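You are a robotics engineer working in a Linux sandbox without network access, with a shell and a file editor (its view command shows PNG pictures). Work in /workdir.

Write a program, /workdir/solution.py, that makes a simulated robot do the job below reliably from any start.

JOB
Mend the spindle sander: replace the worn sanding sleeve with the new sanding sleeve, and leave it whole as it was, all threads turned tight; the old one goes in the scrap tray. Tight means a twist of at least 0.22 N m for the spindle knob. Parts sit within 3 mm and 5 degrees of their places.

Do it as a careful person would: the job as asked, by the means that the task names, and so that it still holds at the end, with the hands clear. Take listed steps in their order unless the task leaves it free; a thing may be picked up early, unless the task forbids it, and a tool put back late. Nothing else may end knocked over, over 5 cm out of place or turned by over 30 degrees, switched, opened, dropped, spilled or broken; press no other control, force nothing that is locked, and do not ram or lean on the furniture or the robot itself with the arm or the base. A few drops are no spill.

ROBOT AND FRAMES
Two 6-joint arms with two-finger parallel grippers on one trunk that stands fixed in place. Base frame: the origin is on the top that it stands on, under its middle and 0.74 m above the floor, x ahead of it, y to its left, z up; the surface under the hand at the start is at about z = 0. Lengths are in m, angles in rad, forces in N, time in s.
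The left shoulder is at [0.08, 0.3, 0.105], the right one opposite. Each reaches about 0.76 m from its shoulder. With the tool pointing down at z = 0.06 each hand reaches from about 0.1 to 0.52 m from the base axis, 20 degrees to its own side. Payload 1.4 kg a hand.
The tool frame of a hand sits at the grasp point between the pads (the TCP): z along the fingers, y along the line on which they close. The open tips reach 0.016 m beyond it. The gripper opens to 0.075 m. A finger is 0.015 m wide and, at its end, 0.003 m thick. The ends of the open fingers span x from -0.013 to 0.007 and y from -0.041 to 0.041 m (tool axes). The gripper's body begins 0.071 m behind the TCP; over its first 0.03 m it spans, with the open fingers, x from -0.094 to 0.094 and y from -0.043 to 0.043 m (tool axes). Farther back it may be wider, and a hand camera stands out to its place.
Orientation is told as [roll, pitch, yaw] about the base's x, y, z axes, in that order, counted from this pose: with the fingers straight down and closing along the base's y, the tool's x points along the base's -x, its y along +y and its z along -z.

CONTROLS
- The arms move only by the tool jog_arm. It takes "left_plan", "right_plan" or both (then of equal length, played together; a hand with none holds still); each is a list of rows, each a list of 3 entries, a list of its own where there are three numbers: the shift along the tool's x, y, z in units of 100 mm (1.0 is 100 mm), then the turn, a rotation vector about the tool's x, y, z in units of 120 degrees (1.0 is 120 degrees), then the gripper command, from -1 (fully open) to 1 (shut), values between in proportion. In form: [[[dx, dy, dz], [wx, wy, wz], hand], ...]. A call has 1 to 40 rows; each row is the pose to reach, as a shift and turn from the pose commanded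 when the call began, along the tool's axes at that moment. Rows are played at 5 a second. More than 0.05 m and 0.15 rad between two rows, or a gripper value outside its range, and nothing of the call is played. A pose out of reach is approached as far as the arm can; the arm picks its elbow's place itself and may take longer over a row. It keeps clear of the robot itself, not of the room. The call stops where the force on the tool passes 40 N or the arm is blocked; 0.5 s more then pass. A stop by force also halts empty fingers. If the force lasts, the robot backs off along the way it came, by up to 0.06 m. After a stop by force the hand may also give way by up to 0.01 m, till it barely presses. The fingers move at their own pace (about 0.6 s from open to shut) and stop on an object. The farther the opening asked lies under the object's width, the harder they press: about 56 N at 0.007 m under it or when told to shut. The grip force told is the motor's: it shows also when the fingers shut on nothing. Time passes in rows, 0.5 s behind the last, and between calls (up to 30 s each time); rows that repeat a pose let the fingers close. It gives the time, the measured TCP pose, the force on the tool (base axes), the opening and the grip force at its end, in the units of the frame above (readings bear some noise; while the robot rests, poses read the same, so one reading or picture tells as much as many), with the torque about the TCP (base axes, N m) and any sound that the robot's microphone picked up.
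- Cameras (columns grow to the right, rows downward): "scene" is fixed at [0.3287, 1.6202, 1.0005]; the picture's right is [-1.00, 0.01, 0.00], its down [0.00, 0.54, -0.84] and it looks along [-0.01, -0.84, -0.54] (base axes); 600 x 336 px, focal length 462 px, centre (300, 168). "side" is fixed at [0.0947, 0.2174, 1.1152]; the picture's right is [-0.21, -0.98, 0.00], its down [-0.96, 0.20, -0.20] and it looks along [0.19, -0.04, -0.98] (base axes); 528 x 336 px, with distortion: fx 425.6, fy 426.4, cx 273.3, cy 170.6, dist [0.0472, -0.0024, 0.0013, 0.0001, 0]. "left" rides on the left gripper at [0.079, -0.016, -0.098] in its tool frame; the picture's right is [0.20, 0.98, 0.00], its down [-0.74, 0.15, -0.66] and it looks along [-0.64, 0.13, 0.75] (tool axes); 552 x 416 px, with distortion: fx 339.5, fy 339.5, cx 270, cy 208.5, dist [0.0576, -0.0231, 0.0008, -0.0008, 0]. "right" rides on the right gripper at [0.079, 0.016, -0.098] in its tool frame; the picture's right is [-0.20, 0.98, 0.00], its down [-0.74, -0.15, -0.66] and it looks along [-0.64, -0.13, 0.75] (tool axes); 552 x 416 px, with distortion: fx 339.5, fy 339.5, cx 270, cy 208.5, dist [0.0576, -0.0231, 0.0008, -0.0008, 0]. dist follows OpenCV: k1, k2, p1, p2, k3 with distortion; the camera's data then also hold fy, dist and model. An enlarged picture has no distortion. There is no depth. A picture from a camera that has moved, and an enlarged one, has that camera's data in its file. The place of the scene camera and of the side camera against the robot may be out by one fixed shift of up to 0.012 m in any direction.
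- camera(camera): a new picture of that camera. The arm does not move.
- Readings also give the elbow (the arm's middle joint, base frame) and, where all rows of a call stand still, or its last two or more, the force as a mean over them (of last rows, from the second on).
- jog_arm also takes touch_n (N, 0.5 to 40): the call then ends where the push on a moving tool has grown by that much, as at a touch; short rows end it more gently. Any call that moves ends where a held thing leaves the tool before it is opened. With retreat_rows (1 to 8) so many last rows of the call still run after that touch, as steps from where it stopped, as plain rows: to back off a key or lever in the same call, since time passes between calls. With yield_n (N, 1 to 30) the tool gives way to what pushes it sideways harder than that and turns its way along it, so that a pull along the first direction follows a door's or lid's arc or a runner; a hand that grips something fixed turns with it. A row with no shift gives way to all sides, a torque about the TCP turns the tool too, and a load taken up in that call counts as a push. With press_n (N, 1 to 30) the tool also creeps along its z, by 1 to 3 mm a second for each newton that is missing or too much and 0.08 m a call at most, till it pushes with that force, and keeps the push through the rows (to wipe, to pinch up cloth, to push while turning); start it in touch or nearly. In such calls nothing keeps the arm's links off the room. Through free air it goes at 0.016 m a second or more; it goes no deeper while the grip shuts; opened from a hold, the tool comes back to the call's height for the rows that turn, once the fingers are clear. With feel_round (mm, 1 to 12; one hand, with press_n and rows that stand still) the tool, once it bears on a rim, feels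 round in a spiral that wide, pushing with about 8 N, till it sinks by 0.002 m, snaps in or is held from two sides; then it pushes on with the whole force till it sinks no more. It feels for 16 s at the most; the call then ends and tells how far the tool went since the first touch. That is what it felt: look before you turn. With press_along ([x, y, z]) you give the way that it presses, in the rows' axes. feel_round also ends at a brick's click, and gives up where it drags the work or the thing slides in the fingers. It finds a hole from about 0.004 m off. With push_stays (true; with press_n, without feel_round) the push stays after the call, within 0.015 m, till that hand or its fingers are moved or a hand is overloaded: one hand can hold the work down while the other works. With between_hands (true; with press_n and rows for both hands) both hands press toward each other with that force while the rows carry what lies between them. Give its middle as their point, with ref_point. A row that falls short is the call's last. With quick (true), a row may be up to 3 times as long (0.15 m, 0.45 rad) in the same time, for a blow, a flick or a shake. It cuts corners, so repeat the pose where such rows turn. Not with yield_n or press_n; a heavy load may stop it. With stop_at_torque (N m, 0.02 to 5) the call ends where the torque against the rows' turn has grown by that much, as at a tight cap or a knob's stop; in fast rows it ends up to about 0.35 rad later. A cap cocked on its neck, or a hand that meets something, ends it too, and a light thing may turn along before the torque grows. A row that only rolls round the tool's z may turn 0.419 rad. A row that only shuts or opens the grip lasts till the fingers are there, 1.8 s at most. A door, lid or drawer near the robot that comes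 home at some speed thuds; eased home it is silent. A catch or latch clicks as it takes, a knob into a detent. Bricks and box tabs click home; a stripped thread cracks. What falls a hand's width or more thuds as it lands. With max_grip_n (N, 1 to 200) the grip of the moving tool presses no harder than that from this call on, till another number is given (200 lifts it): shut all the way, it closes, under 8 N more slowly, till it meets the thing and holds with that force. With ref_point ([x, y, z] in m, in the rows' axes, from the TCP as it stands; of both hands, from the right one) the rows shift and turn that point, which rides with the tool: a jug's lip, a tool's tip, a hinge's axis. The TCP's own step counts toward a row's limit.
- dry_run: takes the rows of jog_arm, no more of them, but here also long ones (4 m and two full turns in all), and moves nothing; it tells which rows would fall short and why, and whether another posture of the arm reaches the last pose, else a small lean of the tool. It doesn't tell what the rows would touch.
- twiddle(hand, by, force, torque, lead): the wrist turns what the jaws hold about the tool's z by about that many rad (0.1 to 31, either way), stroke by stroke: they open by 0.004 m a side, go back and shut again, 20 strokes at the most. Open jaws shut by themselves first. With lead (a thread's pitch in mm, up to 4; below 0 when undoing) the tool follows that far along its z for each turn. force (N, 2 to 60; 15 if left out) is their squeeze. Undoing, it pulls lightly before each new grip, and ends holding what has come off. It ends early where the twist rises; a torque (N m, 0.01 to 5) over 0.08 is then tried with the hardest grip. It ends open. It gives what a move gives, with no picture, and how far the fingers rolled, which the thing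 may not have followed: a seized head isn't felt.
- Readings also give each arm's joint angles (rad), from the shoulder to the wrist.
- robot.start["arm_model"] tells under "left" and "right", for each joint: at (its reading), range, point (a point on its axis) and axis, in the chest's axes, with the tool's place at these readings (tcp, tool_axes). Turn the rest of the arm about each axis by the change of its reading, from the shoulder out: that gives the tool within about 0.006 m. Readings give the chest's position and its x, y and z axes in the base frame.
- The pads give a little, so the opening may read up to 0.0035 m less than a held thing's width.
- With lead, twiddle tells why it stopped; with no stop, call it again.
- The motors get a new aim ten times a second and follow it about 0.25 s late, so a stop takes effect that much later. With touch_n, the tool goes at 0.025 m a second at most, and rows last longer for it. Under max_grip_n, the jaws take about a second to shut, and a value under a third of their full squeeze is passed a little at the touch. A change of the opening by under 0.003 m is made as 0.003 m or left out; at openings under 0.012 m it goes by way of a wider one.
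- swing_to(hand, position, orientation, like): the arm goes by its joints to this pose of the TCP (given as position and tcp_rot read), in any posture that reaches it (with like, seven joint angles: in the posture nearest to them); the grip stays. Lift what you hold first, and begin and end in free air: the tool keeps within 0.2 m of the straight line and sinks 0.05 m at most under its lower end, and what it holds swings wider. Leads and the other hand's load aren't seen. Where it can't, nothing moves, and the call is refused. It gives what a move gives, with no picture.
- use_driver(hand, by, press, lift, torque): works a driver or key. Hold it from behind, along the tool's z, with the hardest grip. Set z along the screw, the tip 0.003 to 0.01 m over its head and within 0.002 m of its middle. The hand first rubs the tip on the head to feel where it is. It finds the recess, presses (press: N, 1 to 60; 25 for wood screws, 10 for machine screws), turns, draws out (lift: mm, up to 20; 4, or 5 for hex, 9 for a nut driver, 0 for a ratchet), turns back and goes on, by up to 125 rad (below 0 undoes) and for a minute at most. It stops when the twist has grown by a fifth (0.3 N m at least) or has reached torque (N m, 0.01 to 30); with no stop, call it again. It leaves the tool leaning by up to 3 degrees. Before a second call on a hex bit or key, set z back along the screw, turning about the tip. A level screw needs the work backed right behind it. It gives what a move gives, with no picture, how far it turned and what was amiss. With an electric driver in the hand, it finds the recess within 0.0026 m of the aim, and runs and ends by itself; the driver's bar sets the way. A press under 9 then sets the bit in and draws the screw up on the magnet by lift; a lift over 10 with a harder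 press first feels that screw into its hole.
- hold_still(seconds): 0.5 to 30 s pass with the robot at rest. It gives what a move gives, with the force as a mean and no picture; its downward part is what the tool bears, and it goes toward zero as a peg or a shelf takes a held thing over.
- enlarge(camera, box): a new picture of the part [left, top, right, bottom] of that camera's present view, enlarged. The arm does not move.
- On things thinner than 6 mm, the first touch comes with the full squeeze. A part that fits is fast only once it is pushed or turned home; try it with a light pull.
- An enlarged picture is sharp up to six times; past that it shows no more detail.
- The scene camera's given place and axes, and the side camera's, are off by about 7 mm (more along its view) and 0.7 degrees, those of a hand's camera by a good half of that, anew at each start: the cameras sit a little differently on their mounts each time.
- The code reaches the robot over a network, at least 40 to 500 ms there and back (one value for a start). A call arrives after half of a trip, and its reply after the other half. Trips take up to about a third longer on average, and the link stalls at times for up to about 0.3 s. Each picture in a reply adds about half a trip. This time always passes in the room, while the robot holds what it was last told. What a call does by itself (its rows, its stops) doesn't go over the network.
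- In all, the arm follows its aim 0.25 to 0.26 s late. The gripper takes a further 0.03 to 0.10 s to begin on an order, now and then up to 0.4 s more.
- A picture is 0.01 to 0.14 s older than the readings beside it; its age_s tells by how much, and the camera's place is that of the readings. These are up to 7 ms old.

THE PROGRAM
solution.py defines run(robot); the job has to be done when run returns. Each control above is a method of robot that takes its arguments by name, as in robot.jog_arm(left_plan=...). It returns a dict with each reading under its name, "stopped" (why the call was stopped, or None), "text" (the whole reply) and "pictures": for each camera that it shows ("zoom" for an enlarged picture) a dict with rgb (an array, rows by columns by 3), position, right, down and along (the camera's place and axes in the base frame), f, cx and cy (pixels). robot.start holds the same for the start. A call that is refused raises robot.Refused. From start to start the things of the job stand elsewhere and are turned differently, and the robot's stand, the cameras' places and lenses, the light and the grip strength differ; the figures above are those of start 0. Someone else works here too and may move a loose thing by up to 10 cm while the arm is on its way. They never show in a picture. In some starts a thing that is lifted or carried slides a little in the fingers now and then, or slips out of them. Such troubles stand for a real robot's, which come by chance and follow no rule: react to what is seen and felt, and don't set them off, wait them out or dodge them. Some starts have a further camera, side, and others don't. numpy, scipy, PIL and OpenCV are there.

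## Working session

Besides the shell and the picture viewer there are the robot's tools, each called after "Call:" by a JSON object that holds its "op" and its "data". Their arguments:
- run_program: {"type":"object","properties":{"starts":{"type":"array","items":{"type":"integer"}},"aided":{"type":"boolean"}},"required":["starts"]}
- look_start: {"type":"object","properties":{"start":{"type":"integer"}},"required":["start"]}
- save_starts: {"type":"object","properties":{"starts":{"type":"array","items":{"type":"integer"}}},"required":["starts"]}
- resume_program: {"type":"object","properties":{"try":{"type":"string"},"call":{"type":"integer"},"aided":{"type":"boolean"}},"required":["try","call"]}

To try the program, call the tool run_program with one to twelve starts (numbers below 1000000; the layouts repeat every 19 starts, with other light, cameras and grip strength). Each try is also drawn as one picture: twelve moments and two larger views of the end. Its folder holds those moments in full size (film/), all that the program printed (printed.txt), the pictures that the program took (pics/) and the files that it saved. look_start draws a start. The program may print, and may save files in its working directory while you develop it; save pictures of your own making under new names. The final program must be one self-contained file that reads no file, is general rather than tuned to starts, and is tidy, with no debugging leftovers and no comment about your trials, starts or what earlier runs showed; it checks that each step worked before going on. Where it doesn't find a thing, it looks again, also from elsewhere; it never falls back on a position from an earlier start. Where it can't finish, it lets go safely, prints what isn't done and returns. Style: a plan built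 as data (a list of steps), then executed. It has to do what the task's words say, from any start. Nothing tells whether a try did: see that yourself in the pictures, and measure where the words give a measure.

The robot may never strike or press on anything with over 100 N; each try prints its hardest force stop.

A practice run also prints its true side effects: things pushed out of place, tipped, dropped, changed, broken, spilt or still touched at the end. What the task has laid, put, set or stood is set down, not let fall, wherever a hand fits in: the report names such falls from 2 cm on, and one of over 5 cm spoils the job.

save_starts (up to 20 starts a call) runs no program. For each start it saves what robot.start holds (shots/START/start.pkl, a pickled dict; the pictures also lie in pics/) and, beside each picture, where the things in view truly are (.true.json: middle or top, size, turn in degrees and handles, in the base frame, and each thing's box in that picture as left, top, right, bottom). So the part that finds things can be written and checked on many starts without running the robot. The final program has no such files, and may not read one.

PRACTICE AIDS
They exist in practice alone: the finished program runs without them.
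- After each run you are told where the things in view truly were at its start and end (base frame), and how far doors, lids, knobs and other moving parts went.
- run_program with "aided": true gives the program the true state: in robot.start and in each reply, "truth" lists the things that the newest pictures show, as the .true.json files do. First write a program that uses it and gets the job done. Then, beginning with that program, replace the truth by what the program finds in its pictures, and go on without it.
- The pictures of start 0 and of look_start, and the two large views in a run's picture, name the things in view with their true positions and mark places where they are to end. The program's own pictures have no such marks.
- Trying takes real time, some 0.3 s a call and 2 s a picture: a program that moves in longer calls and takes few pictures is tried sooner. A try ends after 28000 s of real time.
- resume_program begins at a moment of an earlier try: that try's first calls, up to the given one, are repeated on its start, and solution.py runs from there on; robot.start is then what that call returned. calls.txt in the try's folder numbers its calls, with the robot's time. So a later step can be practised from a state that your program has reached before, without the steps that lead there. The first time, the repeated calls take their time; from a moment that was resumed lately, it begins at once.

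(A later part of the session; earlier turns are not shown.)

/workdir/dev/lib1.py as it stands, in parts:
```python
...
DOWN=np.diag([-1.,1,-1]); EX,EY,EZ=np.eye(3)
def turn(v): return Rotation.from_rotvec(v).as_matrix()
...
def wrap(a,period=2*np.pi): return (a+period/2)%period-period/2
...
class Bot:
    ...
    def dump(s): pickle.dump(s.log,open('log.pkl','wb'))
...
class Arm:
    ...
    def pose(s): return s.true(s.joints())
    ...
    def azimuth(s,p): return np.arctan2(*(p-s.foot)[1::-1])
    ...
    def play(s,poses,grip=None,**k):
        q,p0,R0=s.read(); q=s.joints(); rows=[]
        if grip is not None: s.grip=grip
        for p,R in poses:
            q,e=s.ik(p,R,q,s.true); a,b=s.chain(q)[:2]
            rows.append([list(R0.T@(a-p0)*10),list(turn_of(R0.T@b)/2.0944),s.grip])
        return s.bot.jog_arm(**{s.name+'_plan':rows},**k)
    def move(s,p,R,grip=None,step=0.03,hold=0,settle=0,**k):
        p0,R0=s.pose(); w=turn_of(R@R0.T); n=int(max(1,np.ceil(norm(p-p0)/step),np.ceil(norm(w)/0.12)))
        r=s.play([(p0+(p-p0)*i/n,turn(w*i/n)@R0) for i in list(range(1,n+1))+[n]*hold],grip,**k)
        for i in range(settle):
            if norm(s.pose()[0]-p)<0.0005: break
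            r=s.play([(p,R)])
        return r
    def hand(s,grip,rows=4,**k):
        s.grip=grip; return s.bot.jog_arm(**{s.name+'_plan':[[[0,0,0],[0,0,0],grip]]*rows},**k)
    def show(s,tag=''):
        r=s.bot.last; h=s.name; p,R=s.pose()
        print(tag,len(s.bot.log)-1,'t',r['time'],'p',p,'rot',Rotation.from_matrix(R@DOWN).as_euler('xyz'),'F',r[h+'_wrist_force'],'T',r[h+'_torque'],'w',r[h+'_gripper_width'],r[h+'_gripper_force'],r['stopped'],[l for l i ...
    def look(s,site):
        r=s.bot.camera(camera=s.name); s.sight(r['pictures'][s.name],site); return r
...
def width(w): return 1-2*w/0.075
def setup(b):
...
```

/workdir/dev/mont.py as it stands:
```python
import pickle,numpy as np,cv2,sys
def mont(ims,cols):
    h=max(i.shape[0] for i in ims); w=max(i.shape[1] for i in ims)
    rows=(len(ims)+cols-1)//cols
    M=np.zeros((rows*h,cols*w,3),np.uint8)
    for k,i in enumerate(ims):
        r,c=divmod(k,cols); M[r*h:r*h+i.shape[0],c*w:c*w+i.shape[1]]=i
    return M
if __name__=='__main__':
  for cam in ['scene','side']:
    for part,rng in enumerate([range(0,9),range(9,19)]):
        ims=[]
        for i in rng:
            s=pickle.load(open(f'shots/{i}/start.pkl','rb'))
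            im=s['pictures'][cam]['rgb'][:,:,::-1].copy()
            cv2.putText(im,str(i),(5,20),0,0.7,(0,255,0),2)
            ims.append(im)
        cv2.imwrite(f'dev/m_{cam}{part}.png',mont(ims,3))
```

```bash
cd /workdir; ls; ls dev runs; cat dev/lib1.py
```

```text
dev
pics
runs
shots
solution.py
start0
dev:
ba.pkl
ba.py
ba2.pkl
ba2.py
ba3.pkl
ba3.py
cal.py
e1.py
e2.py
e3.py
e4.py
fing.pkl
fing.py
fing2.py
kin.py
lay.py
lib0.py
lib1.py
lm.py
m_scene0.png
m_scene1.png
m_side0.png
m_side1.png
mont.py
rect.py
t.py
v.png
vis.py

runs:
002_start8
003_start8
004_start6
004_start7
004_start8
007_start8
008_start8
import copy, pickle
import cv2
import numpy as np
from scipy.spatial.transform import Rotation
np.set_printoptions(precision=4,suppress=True,linewidth=200)
DOWN=np.diag([-1.,1,-1]); EX,EY,EZ=np.eye(3)
def turn(v): return Rotation.from_rotvec(v).as_matrix()
def turn_of(R): return Rotation.from_matrix(R).as_rotvec()
def wrap(a,period=2*np.pi): return (a+period/2)%period-period/2
norm=np.linalg.norm
class View:
    def __init__(s,c):
        s.rgb=c['rgb']; s.img=c['rgb'].astype(np.float32); s.p=np.array(c['position'],float)
        U,_,V=np.linalg.svd(np.c_[c['right'],c['down'],c['along']]); s.R=U@V
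        s.f=np.array([c['f'],c.get('fy',c['f'])]); s.c=np.array([c['cx'],c['cy']])-0.5; s.dist=np.array(c.get('dist',np.zeros(5)),float)
    def placed(s,p,R):
        o=copy.copy(s); o.p,o.R=p,R; return o
    def moved(s,x): return s.placed(s.p+x[:3],turn(x[3:6])@s.R)
    def px(s,P):
        d=(np.asarray(P)-s.p)@s.R; z=np.maximum(d[...,2],1e-3); x=np.clip(d[...,0]/z,-1.6,1.6); y=np.clip(d[...,1]/z,-1.6,1.6)
        k1,k2,p1,p2,k3=s.dist; r2=np.minimum(x*x+y*y,1.5); k=1+k1*r2+k2*r2**2+k3*r2**3
        return np.stack([x*k+2*p1*x*y+p2*(r2+2*x*x),y*k+p1*(r2+2*y*y)+2*p2*x*y],-1)*s.f+s.c
    def at(s,uv,img=None):
        uv=uv.astype(np.float32)
        return cv2.remap(s.img if img is None else img,uv[...,0],uv[...,1],cv2.INTER_LINEAR,borderMode=cv2.BORDER_CONSTANT,borderValue=(np.nan,)*3)
RED=np.array([1,-1,0.]); LUM=np.ones(3)/3; PALE=np.array([-1.,0,1.]); GREEN=np.array([-1.,0.5,0])
def circle(c,r,n,ch):
    a=np.arange(n)*2*np.pi/n; O=np.c_[np.cos(a),np.sin(a),0*a]
    return np.array(c)+r*O,np.c_[-O[:,1],O[:,0],0*a],O,np.tile(ch,(n,1))
def seg(a,b,o,n,ch):
    a,b=np.array(a,float),np.array(b,float); t=(np.arange(n)+1)/(n+1)
    return a+t[:,None]*(b-a),np.tile((b-a)/norm(b-a),(n,1)),np.tile(np.array(o,float),(n,1)),np.tile(ch,(n,1))
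def cat(L): return [np.concatenate(x) for x in zip(*L)]
def find_edges(v,P,T,O,C,reach,thr=3):
    u=v.px(P); t=v.px(P+1e-4*T)-u; n=np.c_[-t[:,1],t[:,0]]; n/=norm(n,axis=1)[:,None]+1e-12
    n*=np.sign(np.sum(n*(v.px(P+1e-4*O)-u),1))[:,None]; t=np.c_[-n[:,1],n[:,0]]
    s=np.arange(-reach-2,reach+2.01,0.5)
    prof=sum(v.at(u[:,None]+s[None,:,None]*n[:,None]+k*t[:,None]) for k in (-1,0,1))/3
    ch=np.einsum('nsk,nk->ns',prof,C); g=ch[:,:-4]-ch[:,4:]; s=s[2:-2]
    ok=np.isfinite(g[:,len(s)//2]); g=np.nan_to_num(g)
    j=np.argmax((g*np.exp(-0.5*(s/reach)**2))[:,1:-1],1)+1; i=np.arange(len(j))
    for _ in range(2): j=np.clip(j+(g[i,j+1]>g[i,j])-1*(g[i,j-1]>g[i,j]),1,len(s)-2)
    a,b,c=g[i,j-1],g[i,j],g[i,j+1]
    d=s[j]+0.25*np.clip((a-c)/np.minimum(a-2*b+c,-1e-6),-1,1)
    ok&=(b>thr)&(b>=a)&(b>=c)
    return u+d[:,None]*n,n,ok
def gn(F,x,sig,c,its=3):
    for _ in range(its):
        r=F(x); J=np.stack([(F(x+1e-4*s*e)-r)/1e-4 for s,e in zip(sig,np.eye(len(x)))],1); w=1/(1+(r/c)**2)**2
        H=J.T@(J*w[:,None])+c*c*np.eye(len(x)); x=x-sig*np.linalg.solve(H,J.T@(w*r)+c*c*x/sig)
    return x,F(x)
def snap(v,model,sig,reaches,x=None,thr=3):
    x=np.zeros(6) if x is None else x
    for reach in reaches:
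        M=model(v.moved(x)); q,n,ok=find_edges(v.moved(x),*M,reach,thr)
        x,res=gn(lambda x:np.sum((v.moved(x).px(M[0][ok])-q[ok])*n[ok],1),x,sig,reach/3)
    return v.moved(x),int((abs(res)<0.7).sum())
ZP=0.013
def plate(v):
    cam=v.p; z=ZP
    L=[circle((0,0,z),0.042,72,RED)]
    c=[(-0.038,0.05,z),(-0.012,0.05,z),(-0.012,0.12,z),(-0.038,0.12,z)]
    L+=[seg(c[i],c[(i+1)%4],o,n,GREEN) for i,(o,n) in enumerate(((-EY,6),(EX,14),(EY,6),(-EX,14)))]
    for o,t,h,w,n in ((EX,EY,0.0659,0.1359,40),(-EX,EY,0.0659,0.1359,40),(EY,EX,0.1359,0.0659,20),(-EY,EX,0.1359,0.0659,20)):
        hh,zz=max(((h,z),(h+0.0041,0.0054),(h+0.0041,0)),key=lambda e:(e[0]-cam@o)/(cam[2]-e[1]))
        c=hh*o+[0,0,zz]; L.append(seg(c-w*t,c+w*t,o,n,PALE))
    L+=[circle((a*0.0541,b*0.1243,z),0.0048,12,LUM) for a in(-1,1) for b in(-1,1)]
    return cat(L)
def ring_shift(v):
    xs=np.arange(-0.11,0.11,0.002); X,Y=np.meshgrid(xs,xs,indexing='ij')
    im=np.nan_to_num(v.at(v.px(np.stack([X,Y,0*X+ZP],-1))))
    red=((im[...,0]-im[...,1])/(im.sum(-1)+10)>0.2).astype(np.float32)
    k=np.hypot(*np.meshgrid(*[np.arange(-26,27)*0.002]*2)); K=((k>0.027)&(k<0.041))*1.0-((k>0.042)&(k<0.05))
    sc=cv2.filter2D(red,-1,K.astype(np.float32),borderType=cv2.BORDER_CONSTANT); i=np.unravel_index(sc.argmax(),sc.shape)
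    return np.array([X[i],Y[i],ZP])
def fit_plate(v,coarse):
    if not coarse: return snap(v,plate,np.array([.004]*3+[.012]*3),(9,6,4,3))
    c=ring_shift(v); a=c-v.p; b=ZP*EZ-v.p
    v=v.moved(np.r_[0,0,0,np.cross(a,b)/norm(a)/norm(b)])
    return max((snap(v,plate,np.array([.02]*3+[.08]*3),(20,14,9,6,4,3),np.r_[turn(t*EZ)@v.p-v.p,0,0,t]) for t in (0,-0.06,0.06)),key=lambda f:f[1])
FINGER=np.array([[-0.04823, 0.0396, -0.03419], [-0.01641, 0.03747, 0.00091], [-0.00384, 0.03745, 0.01483], [0.00632, 0.03747, 0.01487], [0.00712, 0.04004, 0.01531], [0.00716, 0.04491, -0.01222], [0.00716, 0.06365, -0.05697]])
def fingers(v):
    L=[]
    for sy in(1,-1):
        Y=FINGER*[1,sy,1]
        for a,b,n in zip(Y[:-1],Y[1:],(10,10,5,2,12,10)):
            o=np.cross(b-a,(a+b)/2-v.p)*sy; L.append(seg(a,b,o/norm(o),n,-LUM))
    return cat(L)
class Bot:
    def __init__(s,robot): s.r=robot; s.log=[('start',{},robot.start)]; s.last=robot.start; s.start=robot.start; s.Refused=robot.Refused
    def __getattr__(s,n):
        def f(**k):
            r=getattr(s.r,n)(**k); s.log.append((n,k,r))
            if 'left_position' in r: s.last=r
            return r
        return f
    def dump(s): pickle.dump(s.log,open('log.pkl','wb'))
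JOINTS=[0,1,3,4,5,6]
CAL=np.array([0.035]*6+[0.01]*3+[0.04,0.03,0.06,0.04])
CAL0=np.array([0]*9+[0.035,0,0.07,0.04])
class Arm:
    def __init__(s,bot,name,start):
        s.bot,s.name=bot,name; m=start['arm_model'][name]; chest=np.array(start['chest position'])
        s.q0=np.array(m['at'])[JOINTS]; s.range=np.array(m['range'])[JOINTS]
        s.points=np.array(m['point'])[JOINTS]+chest; s.axes=np.array(m['axis'])[JOINTS]; s.axes/=norm(s.axes,axis=1)[:,None]
        s.p0=np.array(m['tcp'])+chest; U,_,V=np.linalg.svd(np.array(m['tool_axes']).T); s.R0=U@V
        s.foot=s.points[0]*[1,1,0]; s.cal=np.zeros(len(CAL)); s.trim=np.zeros(6); s.sights=[]; s.grip=-1.; s.mount=None
    def reading(s,k): return s.bot.last[s.name+'_'+k]
    def read(s): return np.array(s.reading('joint angles'))[JOINTS],np.array(s.reading('position')),Rotation.from_euler('xyz',s.reading('tcp_rot')).as_matrix()@DOWN
    def chain(s,q):
        R=np.eye(3); t=np.zeros(3); A=[];P=[]
        for a,p,r in zip(s.axes,s.points,turn(s.axes*(q-s.q0)[:,None])):
            A.append(R@a);P.append(R@p+t); t=R@(p-r@p)+t; R=R@r
        return R@s.p0+t,R@s.R0,np.array(A),np.array(P)
    def ik(s,p,R,q,fk=None):
        for _ in range(30):
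            a,b,A,P=s.chain(q); J=np.c_[np.cross(A,a-P),0.2*A].T
            if fk: a,b=fk(q)
            e=np.r_[p-a,0.2*turn_of(R@b.T)]
            if norm(e)<2e-5: break
            dq=np.linalg.solve(J.T@J+1e-6*np.eye(6),J.T@e); q=q+dq/max(1,abs(dq).max()/0.3)
        return q,norm(e)
    def model(s,q,cal):
        p,R,A,P=s.chain(q); c=cal+CAL0
        lever=np.sum(A*np.cross(p-0.12*R[:,2]-P,-EZ),1)
        p,R=s.chain(q+c[:6]+lever*np.r_[0,c[9:],0])[:2]
        return p+c[6:9],R
    def true(s,q):
        p,R=s.model(q,s.cal); return p+s.trim[:3],turn(s.trim[3:])@R
    def joints(s):
        q,p,R=s.read(); return s.ik(p,R,q)[0]
    def pose(s): return s.true(s.joints())
    def in_tool(s,pic):
        v=View(pic); _,p,R=s.read(); return v.placed(R.T@(v.p-p),R.T@v.R)
    def find_mount(s,pic):
        v,n=snap(s.in_tool(pic),fingers,np.array([.004]*3+[.005]*3),(30,20,12,6,3),thr=8); s.mount=(v.p,v.R); return n
    def view(s,pic):
        p,R=s.pose(); return View(pic).placed(p+R@s.mount[0],R@s.mount[1])
    def sight(s,pic,site):
        o,W=site; v=s.view(pic); f,n=fit_plate(v.placed(W.T@(v.p-o),W.T@v.R),len(s.sights)<2)
        if n<70: print('no sight',n); return False
        R=W@f.R@s.mount[1].T; p=W@f.p+o-R@s.mount[0]; q=s.joints(); s.sights.append((q,p,R))
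        p1,R1=s.true(q); print('  sight',n,'off',(p-p1)*1e3,np.degrees(turn_of(R@R1.T)))
        def miss(cal,q,p,R):
            a,b=s.model(q,cal); return np.r_[p-a,turn_of(R@b.T)]
        if min([norm(q-e[0]) for e in s.sights[:-1]]+[9])>0.1:
            s.cal,_=gn(lambda c:np.concatenate([miss(c,*e)/np.repeat([0.0006,0.0025],3)/3 for e in s.sights]),s.cal,CAL,30 if len(s.sights)<3 else 3,its=3)
        s.trim=miss(s.cal,q,p,R)
        return True
    def azimuth(s,p): return np.arctan2(*(p-s.foot)[1::-1])
    def facing(s,p,tilt=0,roll=0): return turn(EZ*s.azimuth(p))@turn(-EY*tilt)@turn(EZ*roll)@DOWN
    def play(s,poses,grip=None,**k):
        q,p0,R0=s.read(); q=s.joints(); rows=[]
        if grip is not None: s.grip=grip
        for p,R in poses:
            q,e=s.ik(p,R,q,s.true); a,b=s.chain(q)[:2]
            rows.append([list(R0.T@(a-p0)*10),list(turn_of(R0.T@b)/2.0944),s.grip])
        return s.bot.jog_arm(**{s.name+'_plan':rows},**k)
    def move(s,p,R,grip=None,step=0.03,hold=0,settle=0,**k):
        p0,R0=s.pose(); w=turn_of(R@R0.T); n=int(max(1,np.ceil(norm(p-p0)/step),np.ceil(norm(w)/0.12)))
        r=s.play([(p0+(p-p0)*i/n,turn(w*i/n)@R0) for i in list(range(1,n+1))+[n]*hold],grip,**k)
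        for i in range(settle):
            if norm(s.pose()[0]-p)<0.0005: break
            r=s.play([(p,R)])
        return r
    def hand(s,grip,rows=4,**k):
        s.grip=grip; return s.bot.jog_arm(**{s.name+'_plan':[[[0,0,0],[0,0,0],grip]]*rows},**k)
    def show(s,tag=''):
        r=s.bot.last; h=s.name; p,R=s.pose()
        print(tag,len(s.bot.log)-1,'t',r['time'],'p',p,'rot',Rotation.from_matrix(R@DOWN).as_euler('xyz'),'F',r[h+'_wrist_force'],'T',r[h+'_torque'],'w',r[h+'_gripper_width'],r[h+'_gripper_force'],r['stopped'],[l for l in r['text'].split('\n') if not l.startswith(('left_','right_','chest','time')) and 'joints allow' not in l])
    def look(s,site):
        r=s.bot.camera(camera=s.name); s.sight(r['pictures'][s.name],site); return r
def truth(r,name):
    for t in r.get('truth',[]):
        if name in t['name'] and 'centre' in t: return t
def width(w): return 1-2*w/0.075
def setup(b):
    s=b.start; t=truth(s,'spindle knob'); S=np.array(t['centre'])*[1,1,0]; site=(S,turn(EZ*np.radians(t['yaw']+90)))
    a=Arm(b,'right' if S[1]<0 else 'left',s); print('mount',a.find_mount(s['pictures'][a.name]),a.mount[0])
    az=a.azimuth(S); u=np.array([np.cos(az),np.sin(az),0])
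    p,R=a.pose(); a.move(p+0.015*EZ,R)
    for p,tilt,roll in ((S-0.07*u+0.145*EZ,0,0),(S-0.02*u+0.135*EZ,0,0.9),(S-0.02*u+0.135*EZ,0,-0.9),(S-0.08*u+0.15*EZ,0.3,0),(S+0.125*EZ,0,0)):
        a.move(p,a.facing(p,tilt,roll)); a.look(site)
    print(a.cal)
    return a,S,site,az,u
```

```bash
cd /workdir; cat dev/e4.py; cat runs/008_start8/printed.txt; cat runs/008_start8/calls.txt | head -80; cat dev/lm.py
```

```text
def run(robot):
    b=Bot(robot)
    try:
        a,S,site,az,u=setup(b)
        R=turn(EZ*np.pi/4)@DOWN
        a.move(S+0.125*EZ,R,settle=2); a.look(site); a.move(S+0.085*EZ,R,settle=2,grip=width(0.055)); a.look(site); a.move(S+0.085*EZ,R,settle=2); a.show('at')
        a.hand(1,6,max_grip_n=25); a.show('grip'); a.look(site); a.show()
        b.enlarge(camera=a.name,box=[180,60,380,210])
        r=b.twiddle(hand=a.name,by=-6.28,force=25,lead=-1.25); print(r['text']); a.show('tw'); r=a.look(site); print(truth(r,'knob'))
        r=b.twiddle(hand=a.name,by=-12.56,force=25,lead=-1.25); print(r['text']); a.show('tw'); r=a.look(site); print(truth(r,'knob'))
        r=b.twiddle(hand=a.name,by=-12.56,force=25,lead=-1.25); print(r['text']); a.show('tw'); r=a.look(site); print(truth(r,'knob'))
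    finally: b.dump()
mount 97 [ 0.0786  0.0171 -0.1036]
  sight 197 off [-3.9439  8.8934 -1.271 ] [ 2.9178 -1.5386  5.5836]
  sight 180 off [1.1414 2.9735 0.2862] [ 0.103   0.0456 -0.553 ]
  sight 182 off [-2.8576 -5.5374  1.159 ] [ 0.1107 -0.2867  0.4325]
  sight 198 off [2.3714 1.416  0.0512] [-1.3213 -0.9228 -0.1253]
  sight 187 off [ 1.7181 -0.4026 -0.5055] [ 0.968   0.6832 -0.134 ]
[ 0.0215 -0.0151 -0.0097 -0.0273 -0.0061 -0.0303 -0.0035 -0.0016 -0.006  -0.0062 -0.0013  0.0044 -0.0005]
  sight 201 off [-0.1642 -0.7408 -0.2387] [ 0.0248  0.3738 -0.0638]
  sight 168 off [ 0.2956 -1.2981  0.5754] [-0.0066 -0.1361 -0.0866]
at 21 t 21.6 p [ 0.2705 -0.0344  0.0842] rot [-0.0027 -0.0019  0.7783] F [1.0, 1.2, 0.4] T [0.04, 0.04, 0.02] w 0.0551 0.0 None []
grip 22 t 24.7 p [ 0.271  -0.0348  0.0837] rot [-0.0028 -0.0019  0.7783] F [-0.1, 0.0, 0.1] T [-0.04, -0.03, -0.02] w 0.0314 21.8 None []
  sight 161 off [-0.6348  0.3678 -0.2321] [-0.0638 -0.1404  0.2569]
 23 t 24.7 p [ 0.2704 -0.0345  0.0835] rot [-0.0053 -0.0028  0.7828] F [-0.1, 0.0, 0.1] T [-0.04, -0.03, -0.02] w 0.0314 21.8 None []
time: 90.3
left_position: [0.3965, 0.297, 0.117]
left_tcp_rot: [-0.003, 0.026, 0.002]
left_wrist_force: [-1.0, -0.4, -0.7]
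left_mean force: [0.12, -0.17, -0.09]
left_torque: [-0.05, -0.03, -0.01]
left_gripper_width: 0.0749
left_gripper_force: 0.1
left_joint angles: [0.005, 0.45, 0.0, 1.309, 1.41, 1.567, 0.007]
left_elbow: [0.195, 0.299, 0.343]
right_position: [0.2735, -0.0496, 0.0814]
right_tcp_rot: [0.043, -0.026, 3.019]
right_wrist_force: [1.3, 0.5, 0.3]
right_mean force: [0.08, -0.06, -0.06]
right_torque: [0.01, -0.02, 0.04]
right_gripper_width: 0.0749
right_gripper_force: 0.1
right_joint angles: [0.983, 0.192, 0.0, 1.785, 1.215, 1.566, -2.037]
right_elbow: [0.0989, -0.2409, 0.3639]
chest position: [-0.0002, -0.0001, 0.105]
chest axes: [[1.0, 0.0, 0.0], [0.0, 1.0, 0.0], [0.0, 0.0, 1.0]]
fingers rolled: -1.955
strokes: 4
tw 25 t 90.3 p [ 0.2686 -0.0374  0.0796] rot [-0.0039 -0.0145  3.1133] F [1.3, 0.5, 0.3] T [0.01, -0.02, 0.04] w 0.0749 0.1 None ['fingers rolled: -1.955', 'strokes: 4']
  sight 155 off [-2.5396  2.453  -0.0178] [ 0.0662 -0.4899 -0.0951]
{'name': 'spindle knob', 'centre': [0.27, -0.035, 0.077], 'size': [0.04, 0.04, 0.028], 'yaw': 20.0, 'tilt': 0, 'foot_top_z': [0.063, 0.091]}
time: 153.9
left_position: [0.3965, 0.297, 0.117]
left_tcp_rot: [-0.003, 0.026, 0.002]
left_wrist_force: [0.2, 0.5, 0.0]
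left_mean force: [-0.1, 0.19, 0.19]
left_torque: [0.02, 0.02, 0.0]
left_gripper_width: 0.0749
left_gripper_force: 0.1
left_joint angles: [0.005, 0.45, 0.0, 1.309, 1.41, 1.567, 0.007]
left_elbow: [0.195, 0.299, 0.343]
right_position: [0.2698, -0.0505, 0.076]
right_tcp_rot: [0.042, -0.025, 3.03]
right_wrist_force: [0.0, 1.2, 0.7]
right_mean force: [0.85, 1.47, 0.39]
right_torque: [-0.05, 0.03, -0.09]
right_gripper_width: 0.0746
right_gripper_force: 0.1
right_joint angles: [0.991, 0.182, 0.0, 1.82, 1.189, 1.569, -2.04]
right_elbow: [0.097, -0.243, 0.365]
chest position: [-0.0002, -0.0001, 0.105]
chest axes: [[1.0, 0.0, 0.0], [0.0, 1.0, 0.0], [0.0, 0.0, 1.0]]
fingers rolled: -0.052
strokes: 3
tw 27 t 153.9 p [ 0.2623 -0.0358  0.0742] rot [-0.0061 -0.0047  3.1226] F [0.0, 1.2, 0.7] T [-0.05, 0.03, -0.09] w 0.0746 0.1 None ['fingers rolled: -0.052', 'strokes: 3']
  sight 152 off [ 0.2741 -0.4614 -0.076 ] [-0.0178 -0.2295 -0.1351]
{'name': 'spindle knob', 'centre': [0.27, -0.035, 0.077], 'size': [0.04, 0.04, 0.028], 'yaw': 20.0, 'tilt': 0, 'foot_top_z': [0.063, 0.091]}
time: 217.2
left_position: [0.3965, 0.297, 0.1171]
left_tcp_rot: [-0.003, 0.026, 0.002]
left_wrist_force: [0.2, 0.3, 0.7]
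left_mean force: [-0.01, 0.14, 0.24]
left_torque: [0.01, -0.02, -0.01]
left_gripper_width: 0.0749
left_gripper_force: 0.1
left_joint angles: [0.005, 0.45, 0.0, 1.309, 1.41, 1.567, 0.007]
left_elbow: [0.195, 0.299, 0.343]
right_position: [0.2661, -0.0512, 0.0704]
right_tcp_rot: [0.057, -0.028, 3.042]
right_wrist_force: [-0.2, -1.3, 0.2]
right_mean force: [-0.29, -0.32, -0.33]
right_torque: [0.04, 0.02, -0.08]
right_gripper_width: 0.0746
right_gripper_force: 0.1
right_joint angles: [1.002, 0.188, 0.0, 1.834, 1.183, 1.573, -2.04]
right_elbow: [0.097, -0.2411, 0.3642]
chest position: [-0.0002, -0.0001, 0.105]
chest axes: [[1.0, 0.0, 0.0], [0.0, 1.0, 0.0], [0.0, 0.0, 1.0]]
fingers rolled: -0.052
strokes: 3
tw 29 t 217.2 p [ 0.2589 -0.0369  0.0684] rot [ 0.0089 -0.0044  3.1322] F [-0.2, -1.3, 0.2] T [0.04, 0.02, -0.08] w 0.0746 0.1 None ['fingers rolled: -0.052', 'strokes: 3']
  sight 145 off [-0.4146  0.1178  0.1533] [-0.0091  0.0138 -0.0497]
{'name': 'spindle knob', 'centre': [0.27, -0.035, 0.077], 'size': [0.04, 0.04, 0.028], 'yaw': 20.0, 'tilt': 0, 'foot_top_z': [0.063, 0.091]}
1 0.8 s jog_arm
2 3.3 s jog_arm
3 3.5 s camera
4 5.6 s jog_arm
5 5.8 s camera
6 9.6 s jog_arm
7 9.7 s camera
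8 12.1 s jog_arm
9 12.2 s camera
10 13.6 s jog_arm
11 13.7 s camera
12 14.9 s jog_arm
13 15.8 s jog_arm
14 15.9 s camera
15 17.1 s jog_arm
16 17.9 s jog_arm
17 18.8 s jog_arm
18 18.9 s camera
19 19.9 s jog_arm
20 20.8 s jog_arm
21 21.6 s jog_arm
22 24.7 s jog_arm
23 24.8 s camera
24 25.0 s enlarge
25 90.3 s twiddle
26 90.4 s camera
27 153.9 s twiddle
28 154.1 s camera
29 217.2 s twiddle
30 217.3 s camera
import pickle,sys,cv2,numpy as np
from mont import mont
def pics(run):
    L=pickle.load(open(f'/workdir/runs/{run}/log.pkl','rb'))
    out=[];last=L[0][2]
    for j,(n,k,r) in enumerate(L):
        if 'left_position' in r: last=r
        if n in('camera','enlarge'):
            p=list(r['pictures'].values())[0]
            out.append((j,k['camera'],p,last,r))
    return out
if __name__=='__main__':
    P=pics(sys.argv[1]); sc=float(sys.argv[2]); cols=int(sys.argv[3])
    if len(sys.argv)>4: P=eval('P[%s]'%sys.argv[4])
    ims=[]
    for j,c,p,l,r in P:
        im=cv2.resize(p['rgb'][:,:,::-1],None,fx=sc,fy=sc,interpolation=cv2.INTER_AREA if sc<1 else cv2.INTER_CUBIC)
        cv2.putText(im,f'{j} {c}',(3,14),0,0.5,(0,255,0),1); ims.append(im)
    cv2.imwrite('/workdir/dev/v.png',mont(ims,cols))
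```

```bash
cd /workdir/dev; python lm.py 008_start8 0.8 3 '5:'; ls ../runs/008_start8 ../runs/008_start8/film
```

```text
../runs/008_start8:
calls.txt
film
film.png
log.pkl
pics
printed.txt
solution.py

../runs/008_start8/film:
00_0s.png
01_6s.png
02_6s.png
03_12s.png
04_17s.png
05_25s.png
06_25s.png
07_90s.png
08_154s.png
09_217s.png
10_217s.png
11_217s.png
```

View /workdir/dev/v.png

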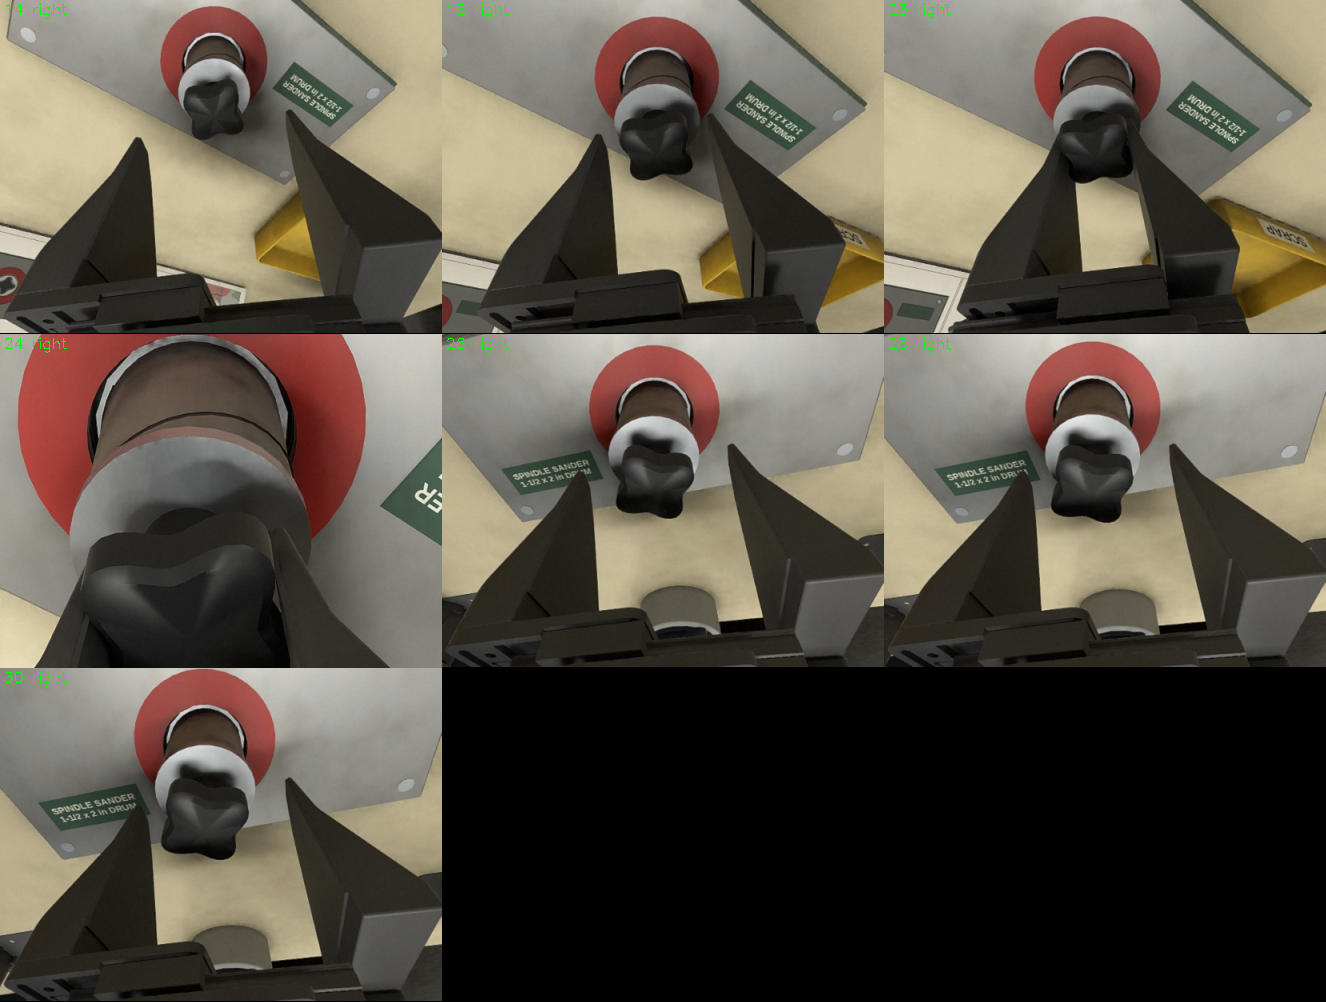

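View /workdir/start0/pics/000_scene.png

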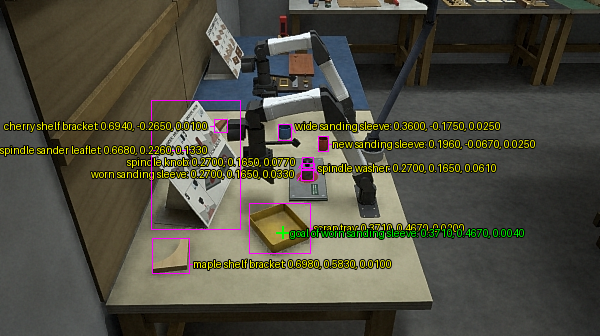

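```bash
cd /workdir/dev; cat > e5.py <<'EOF'
def roll_of(a):
    p,R=a.pose(); Q=R@DOWN; return wrap(np.arctan2(Q[1,0],Q[0,0])-a.azimuth(p))
def spin(a,S,z0,z1,y0,y1,step=0.14,**k):
    n=int(np.ceil(abs(y1-y0)/step))
    return a.play([(S+EZ*(z0+(z1-z0)*i/n),turn(EZ*(y0+(y1-y0)*i/n))@DOWN) for i in range(1,n+1)],**k)
def tr(r):
    for t in r.get('truth',[]):
        if any(k in t['name'] for k in('knob','washer','worn','drum')): print('   ',t['name'],t['centre'],t['yaw'],t['tilt'])
def run(robot):
    b=Bot(robot)
    try:
        print(len(pickle.load(open('/workdir/runs/008_start8/log.pkl','rb'))))
    except Exception as e: print(e)
    try:
        a,S,site,az,u=setup(b)
        print('az',az)
        y0=-np.pi/4; z=0.086
        R=turn(EZ*y0)@DOWN
        a.move(S+0.125*EZ,R,settle=2); a.look(site)
        for k in range(6):
            a.move(S+z*EZ,R,settle=2,grip=width(0.055)); a.show('at')
            a.hand(1,6,max_grip_n=25); a.show('grip')
            for j in range(4):
                spin(a,S,z,z,y0+j*np.pi/4,y0+(j+1)*np.pi/4); a.show('turn')
                if k==0: tr(a.look(site))
            tr(a.look(site))
            a.hand(width(0.06),3)
            spin(a,S,z,z,y0+np.pi,y0,step=0.3); tr(a.look(site))
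    finally: b.dump()
EOF
cat lib1.py e5.py > ../solution.py
```

```text
(no output)
```

Call:
{"op": "run_program", "data": {"starts": [8], "aided": true}}

```text
start 8: the program crashed; ended at 55 s after 42 calls; force stops 0; side effects: none; picture: runs/009_start8/film.png
truly, at the start (base frame, m): new sanding sleeve middle [0.231, -0.229, 0.025], turned 23.0 degrees; spindle washer middle [0.27, -0.035, 0.061], turned -90.0 degrees; spindle knob middle [0.27, -0.035, 0.077], turned -90.0 degrees; worn sanding sleeve middle [0.27, -0.035, 0.033], turned -90.0 degrees; scrap tray top [0.368, 0.218, 0.004], turned -84.0 degrees; wide sanding sleeve middle [0.36, -0.375, 0.025], turned -90.0 degrees; scrap tray middle [0.368, 0.218, 0.02], turned -84.0 degrees; maple shelf bracket middle [0.698, 0.383, 0.01], turned -82.0 degrees; cherry shelf bracket middle [0.694, -0.465, 0.01], turned -104.0 degrees; spindle sander leaflet middle [0.675, 0.019, 0.133], turned -86.0 degrees
truly, at the end (base frame, m): new sanding sleeve middle [0.231, -0.229, 0.025], turned 23.0 degrees; spindle washer middle [0.27, -0.035, 0.061], turned -90.0 degrees; spindle knob middle [0.27, -0.035, 0.078], turned -90.0 degrees; worn sanding sleeve middle [0.27, -0.035, 0.033], turned -90.0 degrees; scrap tray top [0.368, 0.218, 0.004], turned -84.0 degrees; scrap tray middle [0.368, 0.218, 0.02], turned -84.0 degrees; maple shelf bracket middle [0.698, 0.383, 0.01], turned -82.0 degrees; wide sanding sleeve middle [0.36, -0.375, 0.025], turned -90.0 degrees; spindle sander leaflet middle [0.675, 0.019, 0.133], turned -86.0 degrees
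pindle washer [0.27, -0.035, 0.061] -90.0 0
    spindle knob [0.27, -0.035, 0.077] 90.0 0
    worn sanding sleeve [0.27, -0.035, 0.033] -90.0 0
  sight 138 off [-0.4724 -2.9697  1.5227] [0.7246 0.2264 0.1406]
    spindle washer [0.27, -0.035, 0.061] -90.0 0
    spindle knob [0.27, -0.035, 0.077] 90.0 0
    worn sanding sleeve [0.27, -0.035, 0.033] -90.0 0
at 34 t 42.1 p [ 0.2707 -0.0354  0.0849] rot [-0.001  -0.0001 -0.7891] F [-5.3, -4.0, -2.1] T [0.01, -0.06, -0.04] w 0.0561 0.1 None []
grip 35 t 45.3 p [ 0.2697 -0.0351  0.0846] rot [-0.003   0.0001 -0.7871] F [-1.0, -1.1, 0.5] T [0.08, -0.09, 0.01] w 0.031 21.8 None []
turn 36 t 47.1 p [ 0.2683 -0.0345  0.0854] rot [-0.0018  0.0058 -0.0097] F [1.9, 3.6, 0.0] T [-0.15, -0.05, -0.08] w 0.031 20.9 None []
turn 37 t 49.0 p [ 0.2684 -0.0354  0.0862] rot [0.0007 0.0083 0.784 ] F [2.5, 2.9, 1.3] T [-0.11, -0.1, -0.1] w 0.031 21.4 None []
turn 38 t 50.9 p [ 0.2684 -0.0363  0.0866] rot [0.0038 0.0086 1.5644] F [0.2, 0.5, 0.7] T [0.06, -0.22, -0.08] w 0.031 21.4 None []
turn 39 t 52.7 p [ 0.2688 -0.0369  0.0863] rot [ 0.0064 -0.0009  2.3605] F [-1.4, -1.3, 1.7] T [0.13, -0.05, -0.11] w 0.031 21.8 None []
  sight 132 off [ 0.6877  2.0124 -1.1039] [-0.6427 -0.1548 -0.2699]
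    spindle washer [0.27, -0.035, 0.061] -90.0 0
    spindle knob [0.27, -0.035, 0.078] -90.0 0
    worn sanding sleeve [0.27, -0.035, 0.033] -90.0 0
Traceback (most recent call last):
  File "solution.py", line 213, in run
    spin(a,S,z,z,y0+np.pi,y0,step=0.3); tr(a.look(site))
    ~~~~^^^^^^^^^^^^^^^^^^^^^^^^^^^^^^
  File "solution.py", line 190, in spin
    return a.play([(S+EZ*(z0+(z1-z0)*i/n),turn(EZ*(y0+(y1-y0)*i/n))@DOWN) for i in range(1,n+1)],**k)
           ~~~~~~^^^^^^^^^^^^^^^^^^^^^^^^^^^^^^^^^^^^^^^^^^^^^^^^^^^^^^^^^^^^^^^^^^^^^^^^^^^^^^^^^^^^
  File "solution.py", line 158, in play
    return s.bot.jog_arm(**{s.name+'_plan':rows},**k)
           ~~~~~~~~~~~~~^^^^^^^^^^^^^^^^^^^^^^^^^^^^^
  File "solution.py", line 93, in f
    r=getattr(s.r,n)(**k); s.log.append((n,k,r))
Refused: row 1 steps farther than a row can; nothing moved
```

```bash
cd /workdir/dev; cat ../runs/009_start8/printed.txt | head -70
```

```text
31
mount 97 [ 0.0786  0.0171 -0.1036]
  sight 195 off [-3.547   8.7528 -1.1546] [ 2.9803 -1.5531  5.4325]
  sight 182 off [0.984  3.6982 0.4982] [ 0.1632  0.1524 -0.3438]
  sight 183 off [-3.2726 -6.0075  0.6911] [-0.0098 -0.3784  0.4442]
  sight 198 off [2.3965 1.1688 0.2466] [-1.3043 -0.9707 -0.2253]
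  sight 186 off [ 1.5278  0.4209 -0.6139] [0.9626 0.6903 0.0093]
[ 0.0223 -0.0154 -0.0099 -0.0276 -0.0067 -0.0312 -0.0033 -0.0017 -0.006  -0.0061 -0.0012  0.0047 -0.0003]
az 0.9003945532018759
  sight 147 off [-3.6893 -1.7472  0.9271] [ 0.4974 -0.0457 -0.0223]
at 18 t 22.3 p [ 0.2708 -0.0359  0.085 ] rot [-0.0058  0.0021 -0.7906] F [-0.2, -0.1, 0.6] T [0.0, -0.03, 0.0] w 0.0551 0.1 None []
grip 19 t 25.3 p [ 0.2718 -0.0351  0.085 ] rot [-0.0008  0.0017 -0.7886] F [-0.3, -1.2, -0.1] T [0.08, -0.15, -0.02] w 0.0314 21.9 None []
turn 20 t 27.2 p [ 0.2703 -0.0343  0.0858] rot [ 0.0064  0.0054 -0.0112] F [-2.7, -1.4, -2.2] T [-0.16, -0.08, -0.06] w 0.0314 21.5 None []
  sight 152 off [ 0.8309 -0.7339 -0.2004] [-0.0349  0.1269 -0.1201]
    spindle washer [0.27, -0.035, 0.061] -90.0 0
    spindle knob [0.27, -0.035, 0.077] -46.0 0
    worn sanding sleeve [0.27, -0.035, 0.033] -90.0 0
turn 22 t 29.4 p [ 0.2693 -0.0347  0.0862] rot [ 0.0048 -0.001   0.7863] F [-4.0, -4.7, -1.1] T [0.2, -0.05, -0.09] w 0.0314 22.0 None []
  sight 162 off [ 1.4099  0.3619 -0.4288] [-0.1932  0.1318 -0.1061]
    spindle washer [0.27, -0.035, 0.061] -90.0 0
    spindle knob [0.27, -0.035, 0.077] 0.0 0
    worn sanding sleeve [0.27, -0.035, 0.033] -90.0 0
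turn 24 t 31.6 p [ 0.2696 -0.035   0.0862] rot [0.0006 0.0019 1.5743] F [-1.4, -4.4, -0.5] T [0.06, 0.15, -0.1] w 0.0314 22.5 None []
  sight 125 off [ 0.2182  0.9879 -0.1589] [-0.1783 -0.0653 -0.0977]
    spindle washer [0.27, -0.035, 0.061] -90.0 0
    spindle knob [0.27, -0.035, 0.077] 45.0 0
    worn sanding sleeve [0.27, -0.035, 0.033] -90.0 0
turn 26 t 33.7 p [ 0.2714 -0.0354  0.0865] rot [-0.0044 -0.003   2.3557] F [3.6, 5.4, 3.7] T [-0.1, 0.05, -0.07] w 0.0314 21.3 None []
  sight 134 off [-2.4182  1.0295 -0.7982] [-0.3458 -0.402   0.2486]
    spindle washer [0.27, -0.035, 0.061] -90.0 0
    spindle knob [0.27, -0.035, 0.077] 90.0 0
    worn sanding sleeve [0.27, -0.035, 0.033] -90.0 0
  sight 133 off [-0.1241  0.0571  0.0779] [-0.0581 -0.088   0.0236]
    spindle washer [0.27, -0.035, 0.061] -90.0 0
    spindle knob [0.27, -0.035, 0.077] 90.0 0
    worn sanding sleeve [0.27, -0.035, 0.033] -90.0 0
  sight 138 off [-0.4724 -2.9697  1.5227] [0.7246 0.2264 0.1406]
    spindle washer [0.27, -0.035, 0.061] -90.0 0
    spindle knob [0.27, -0.035, 0.077] 90.0 0
    worn sanding sleeve [0.27, -0.035, 0.033] -90.0 0
at 34 t 42.1 p [ 0.2707 -0.0354  0.0849] rot [-0.001  -0.0001 -0.7891] F [-5.3, -4.0, -2.1] T [0.01, -0.06, -0.04] w 0.0561 0.1 None []
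grip 35 t 45.3 p [ 0.2697 -0.0351  0.0846] rot [-0.003   0.0001 -0.7871] F [-1.0, -1.1, 0.5] T [0.08, -0.09, 0.01] w 0.031 21.8 None []
turn 36 t 47.1 p [ 0.2683 -0.0345  0.0854] rot [-0.0018  0.0058 -0.0097] F [1.9, 3.6, 0.0] T [-0.15, -0.05, -0.08] w 0.031 20.9 None []
turn 37 t 49.0 p [ 0.2684 -0.0354  0.0862] rot [0.0007 0.0083 0.784 ] F [2.5, 2.9, 1.3] T [-0.11, -0.1, -0.1] w 0.031 21.4 None []
turn 38 t 50.9 p [ 0.2684 -0.0363  0.0866] rot [0.0038 0.0086 1.5644] F [0.2, 0.5, 0.7] T [0.06, -0.22, -0.08] w 0.031 21.4 None []
turn 39 t 52.7 p [ 0.2688 -0.0369  0.0863] rot [ 0.0064 -0.0009  2.3605] F [-1.4, -1.3, 1.7] T [0.13, -0.05, -0.11] w 0.031 21.8 None []
  sight 132 off [ 0.6877  2.0124 -1.1039] [-0.6427 -0.1548 -0.2699]
    spindle washer [0.27, -0.035, 0.061] -90.0 0
    spindle knob [0.27, -0.035, 0.078] -90.0 0
    worn sanding sleeve [0.27, -0.035, 0.033] -90.0 0
Traceback (most recent call last):
  File "solution.py", line 213, in run
    spin(a,S,z,z,y0+np.pi,y0,step=0.3); tr(a.look(site))
    ~~~~^^^^^^^^^^^^^^^^^^^^^^^^^^^^^^
  File "solution.py", line 190, in spin
    return a.play([(S+EZ*(z0+(z1-z0)*i/n),turn(EZ*(y0+(y1-y0)*i/n))@DOWN) for i in range(1,n+1)],**k)
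           ~~~~~~^^^^^^^^^^^^^^^^^^^^^^^^^^^^^^^^^^^^^^^^^^^^^^^^^^^^^^^^^^^^^^^^^^^^^^^^^^^^^^^^^^^^
  File "solution.py", line 158, in play
    return s.bot.jog_arm(**{s.name+'_plan':rows},**k)
           ~~~~~~~~~~~~~^^^^^^^^^^^^^^^^^^^^^^^^^^^^^
  File "solution.py", line 93, in f
    r=getattr(s.r,n)(**k); s.log.append((n,k,r))
```

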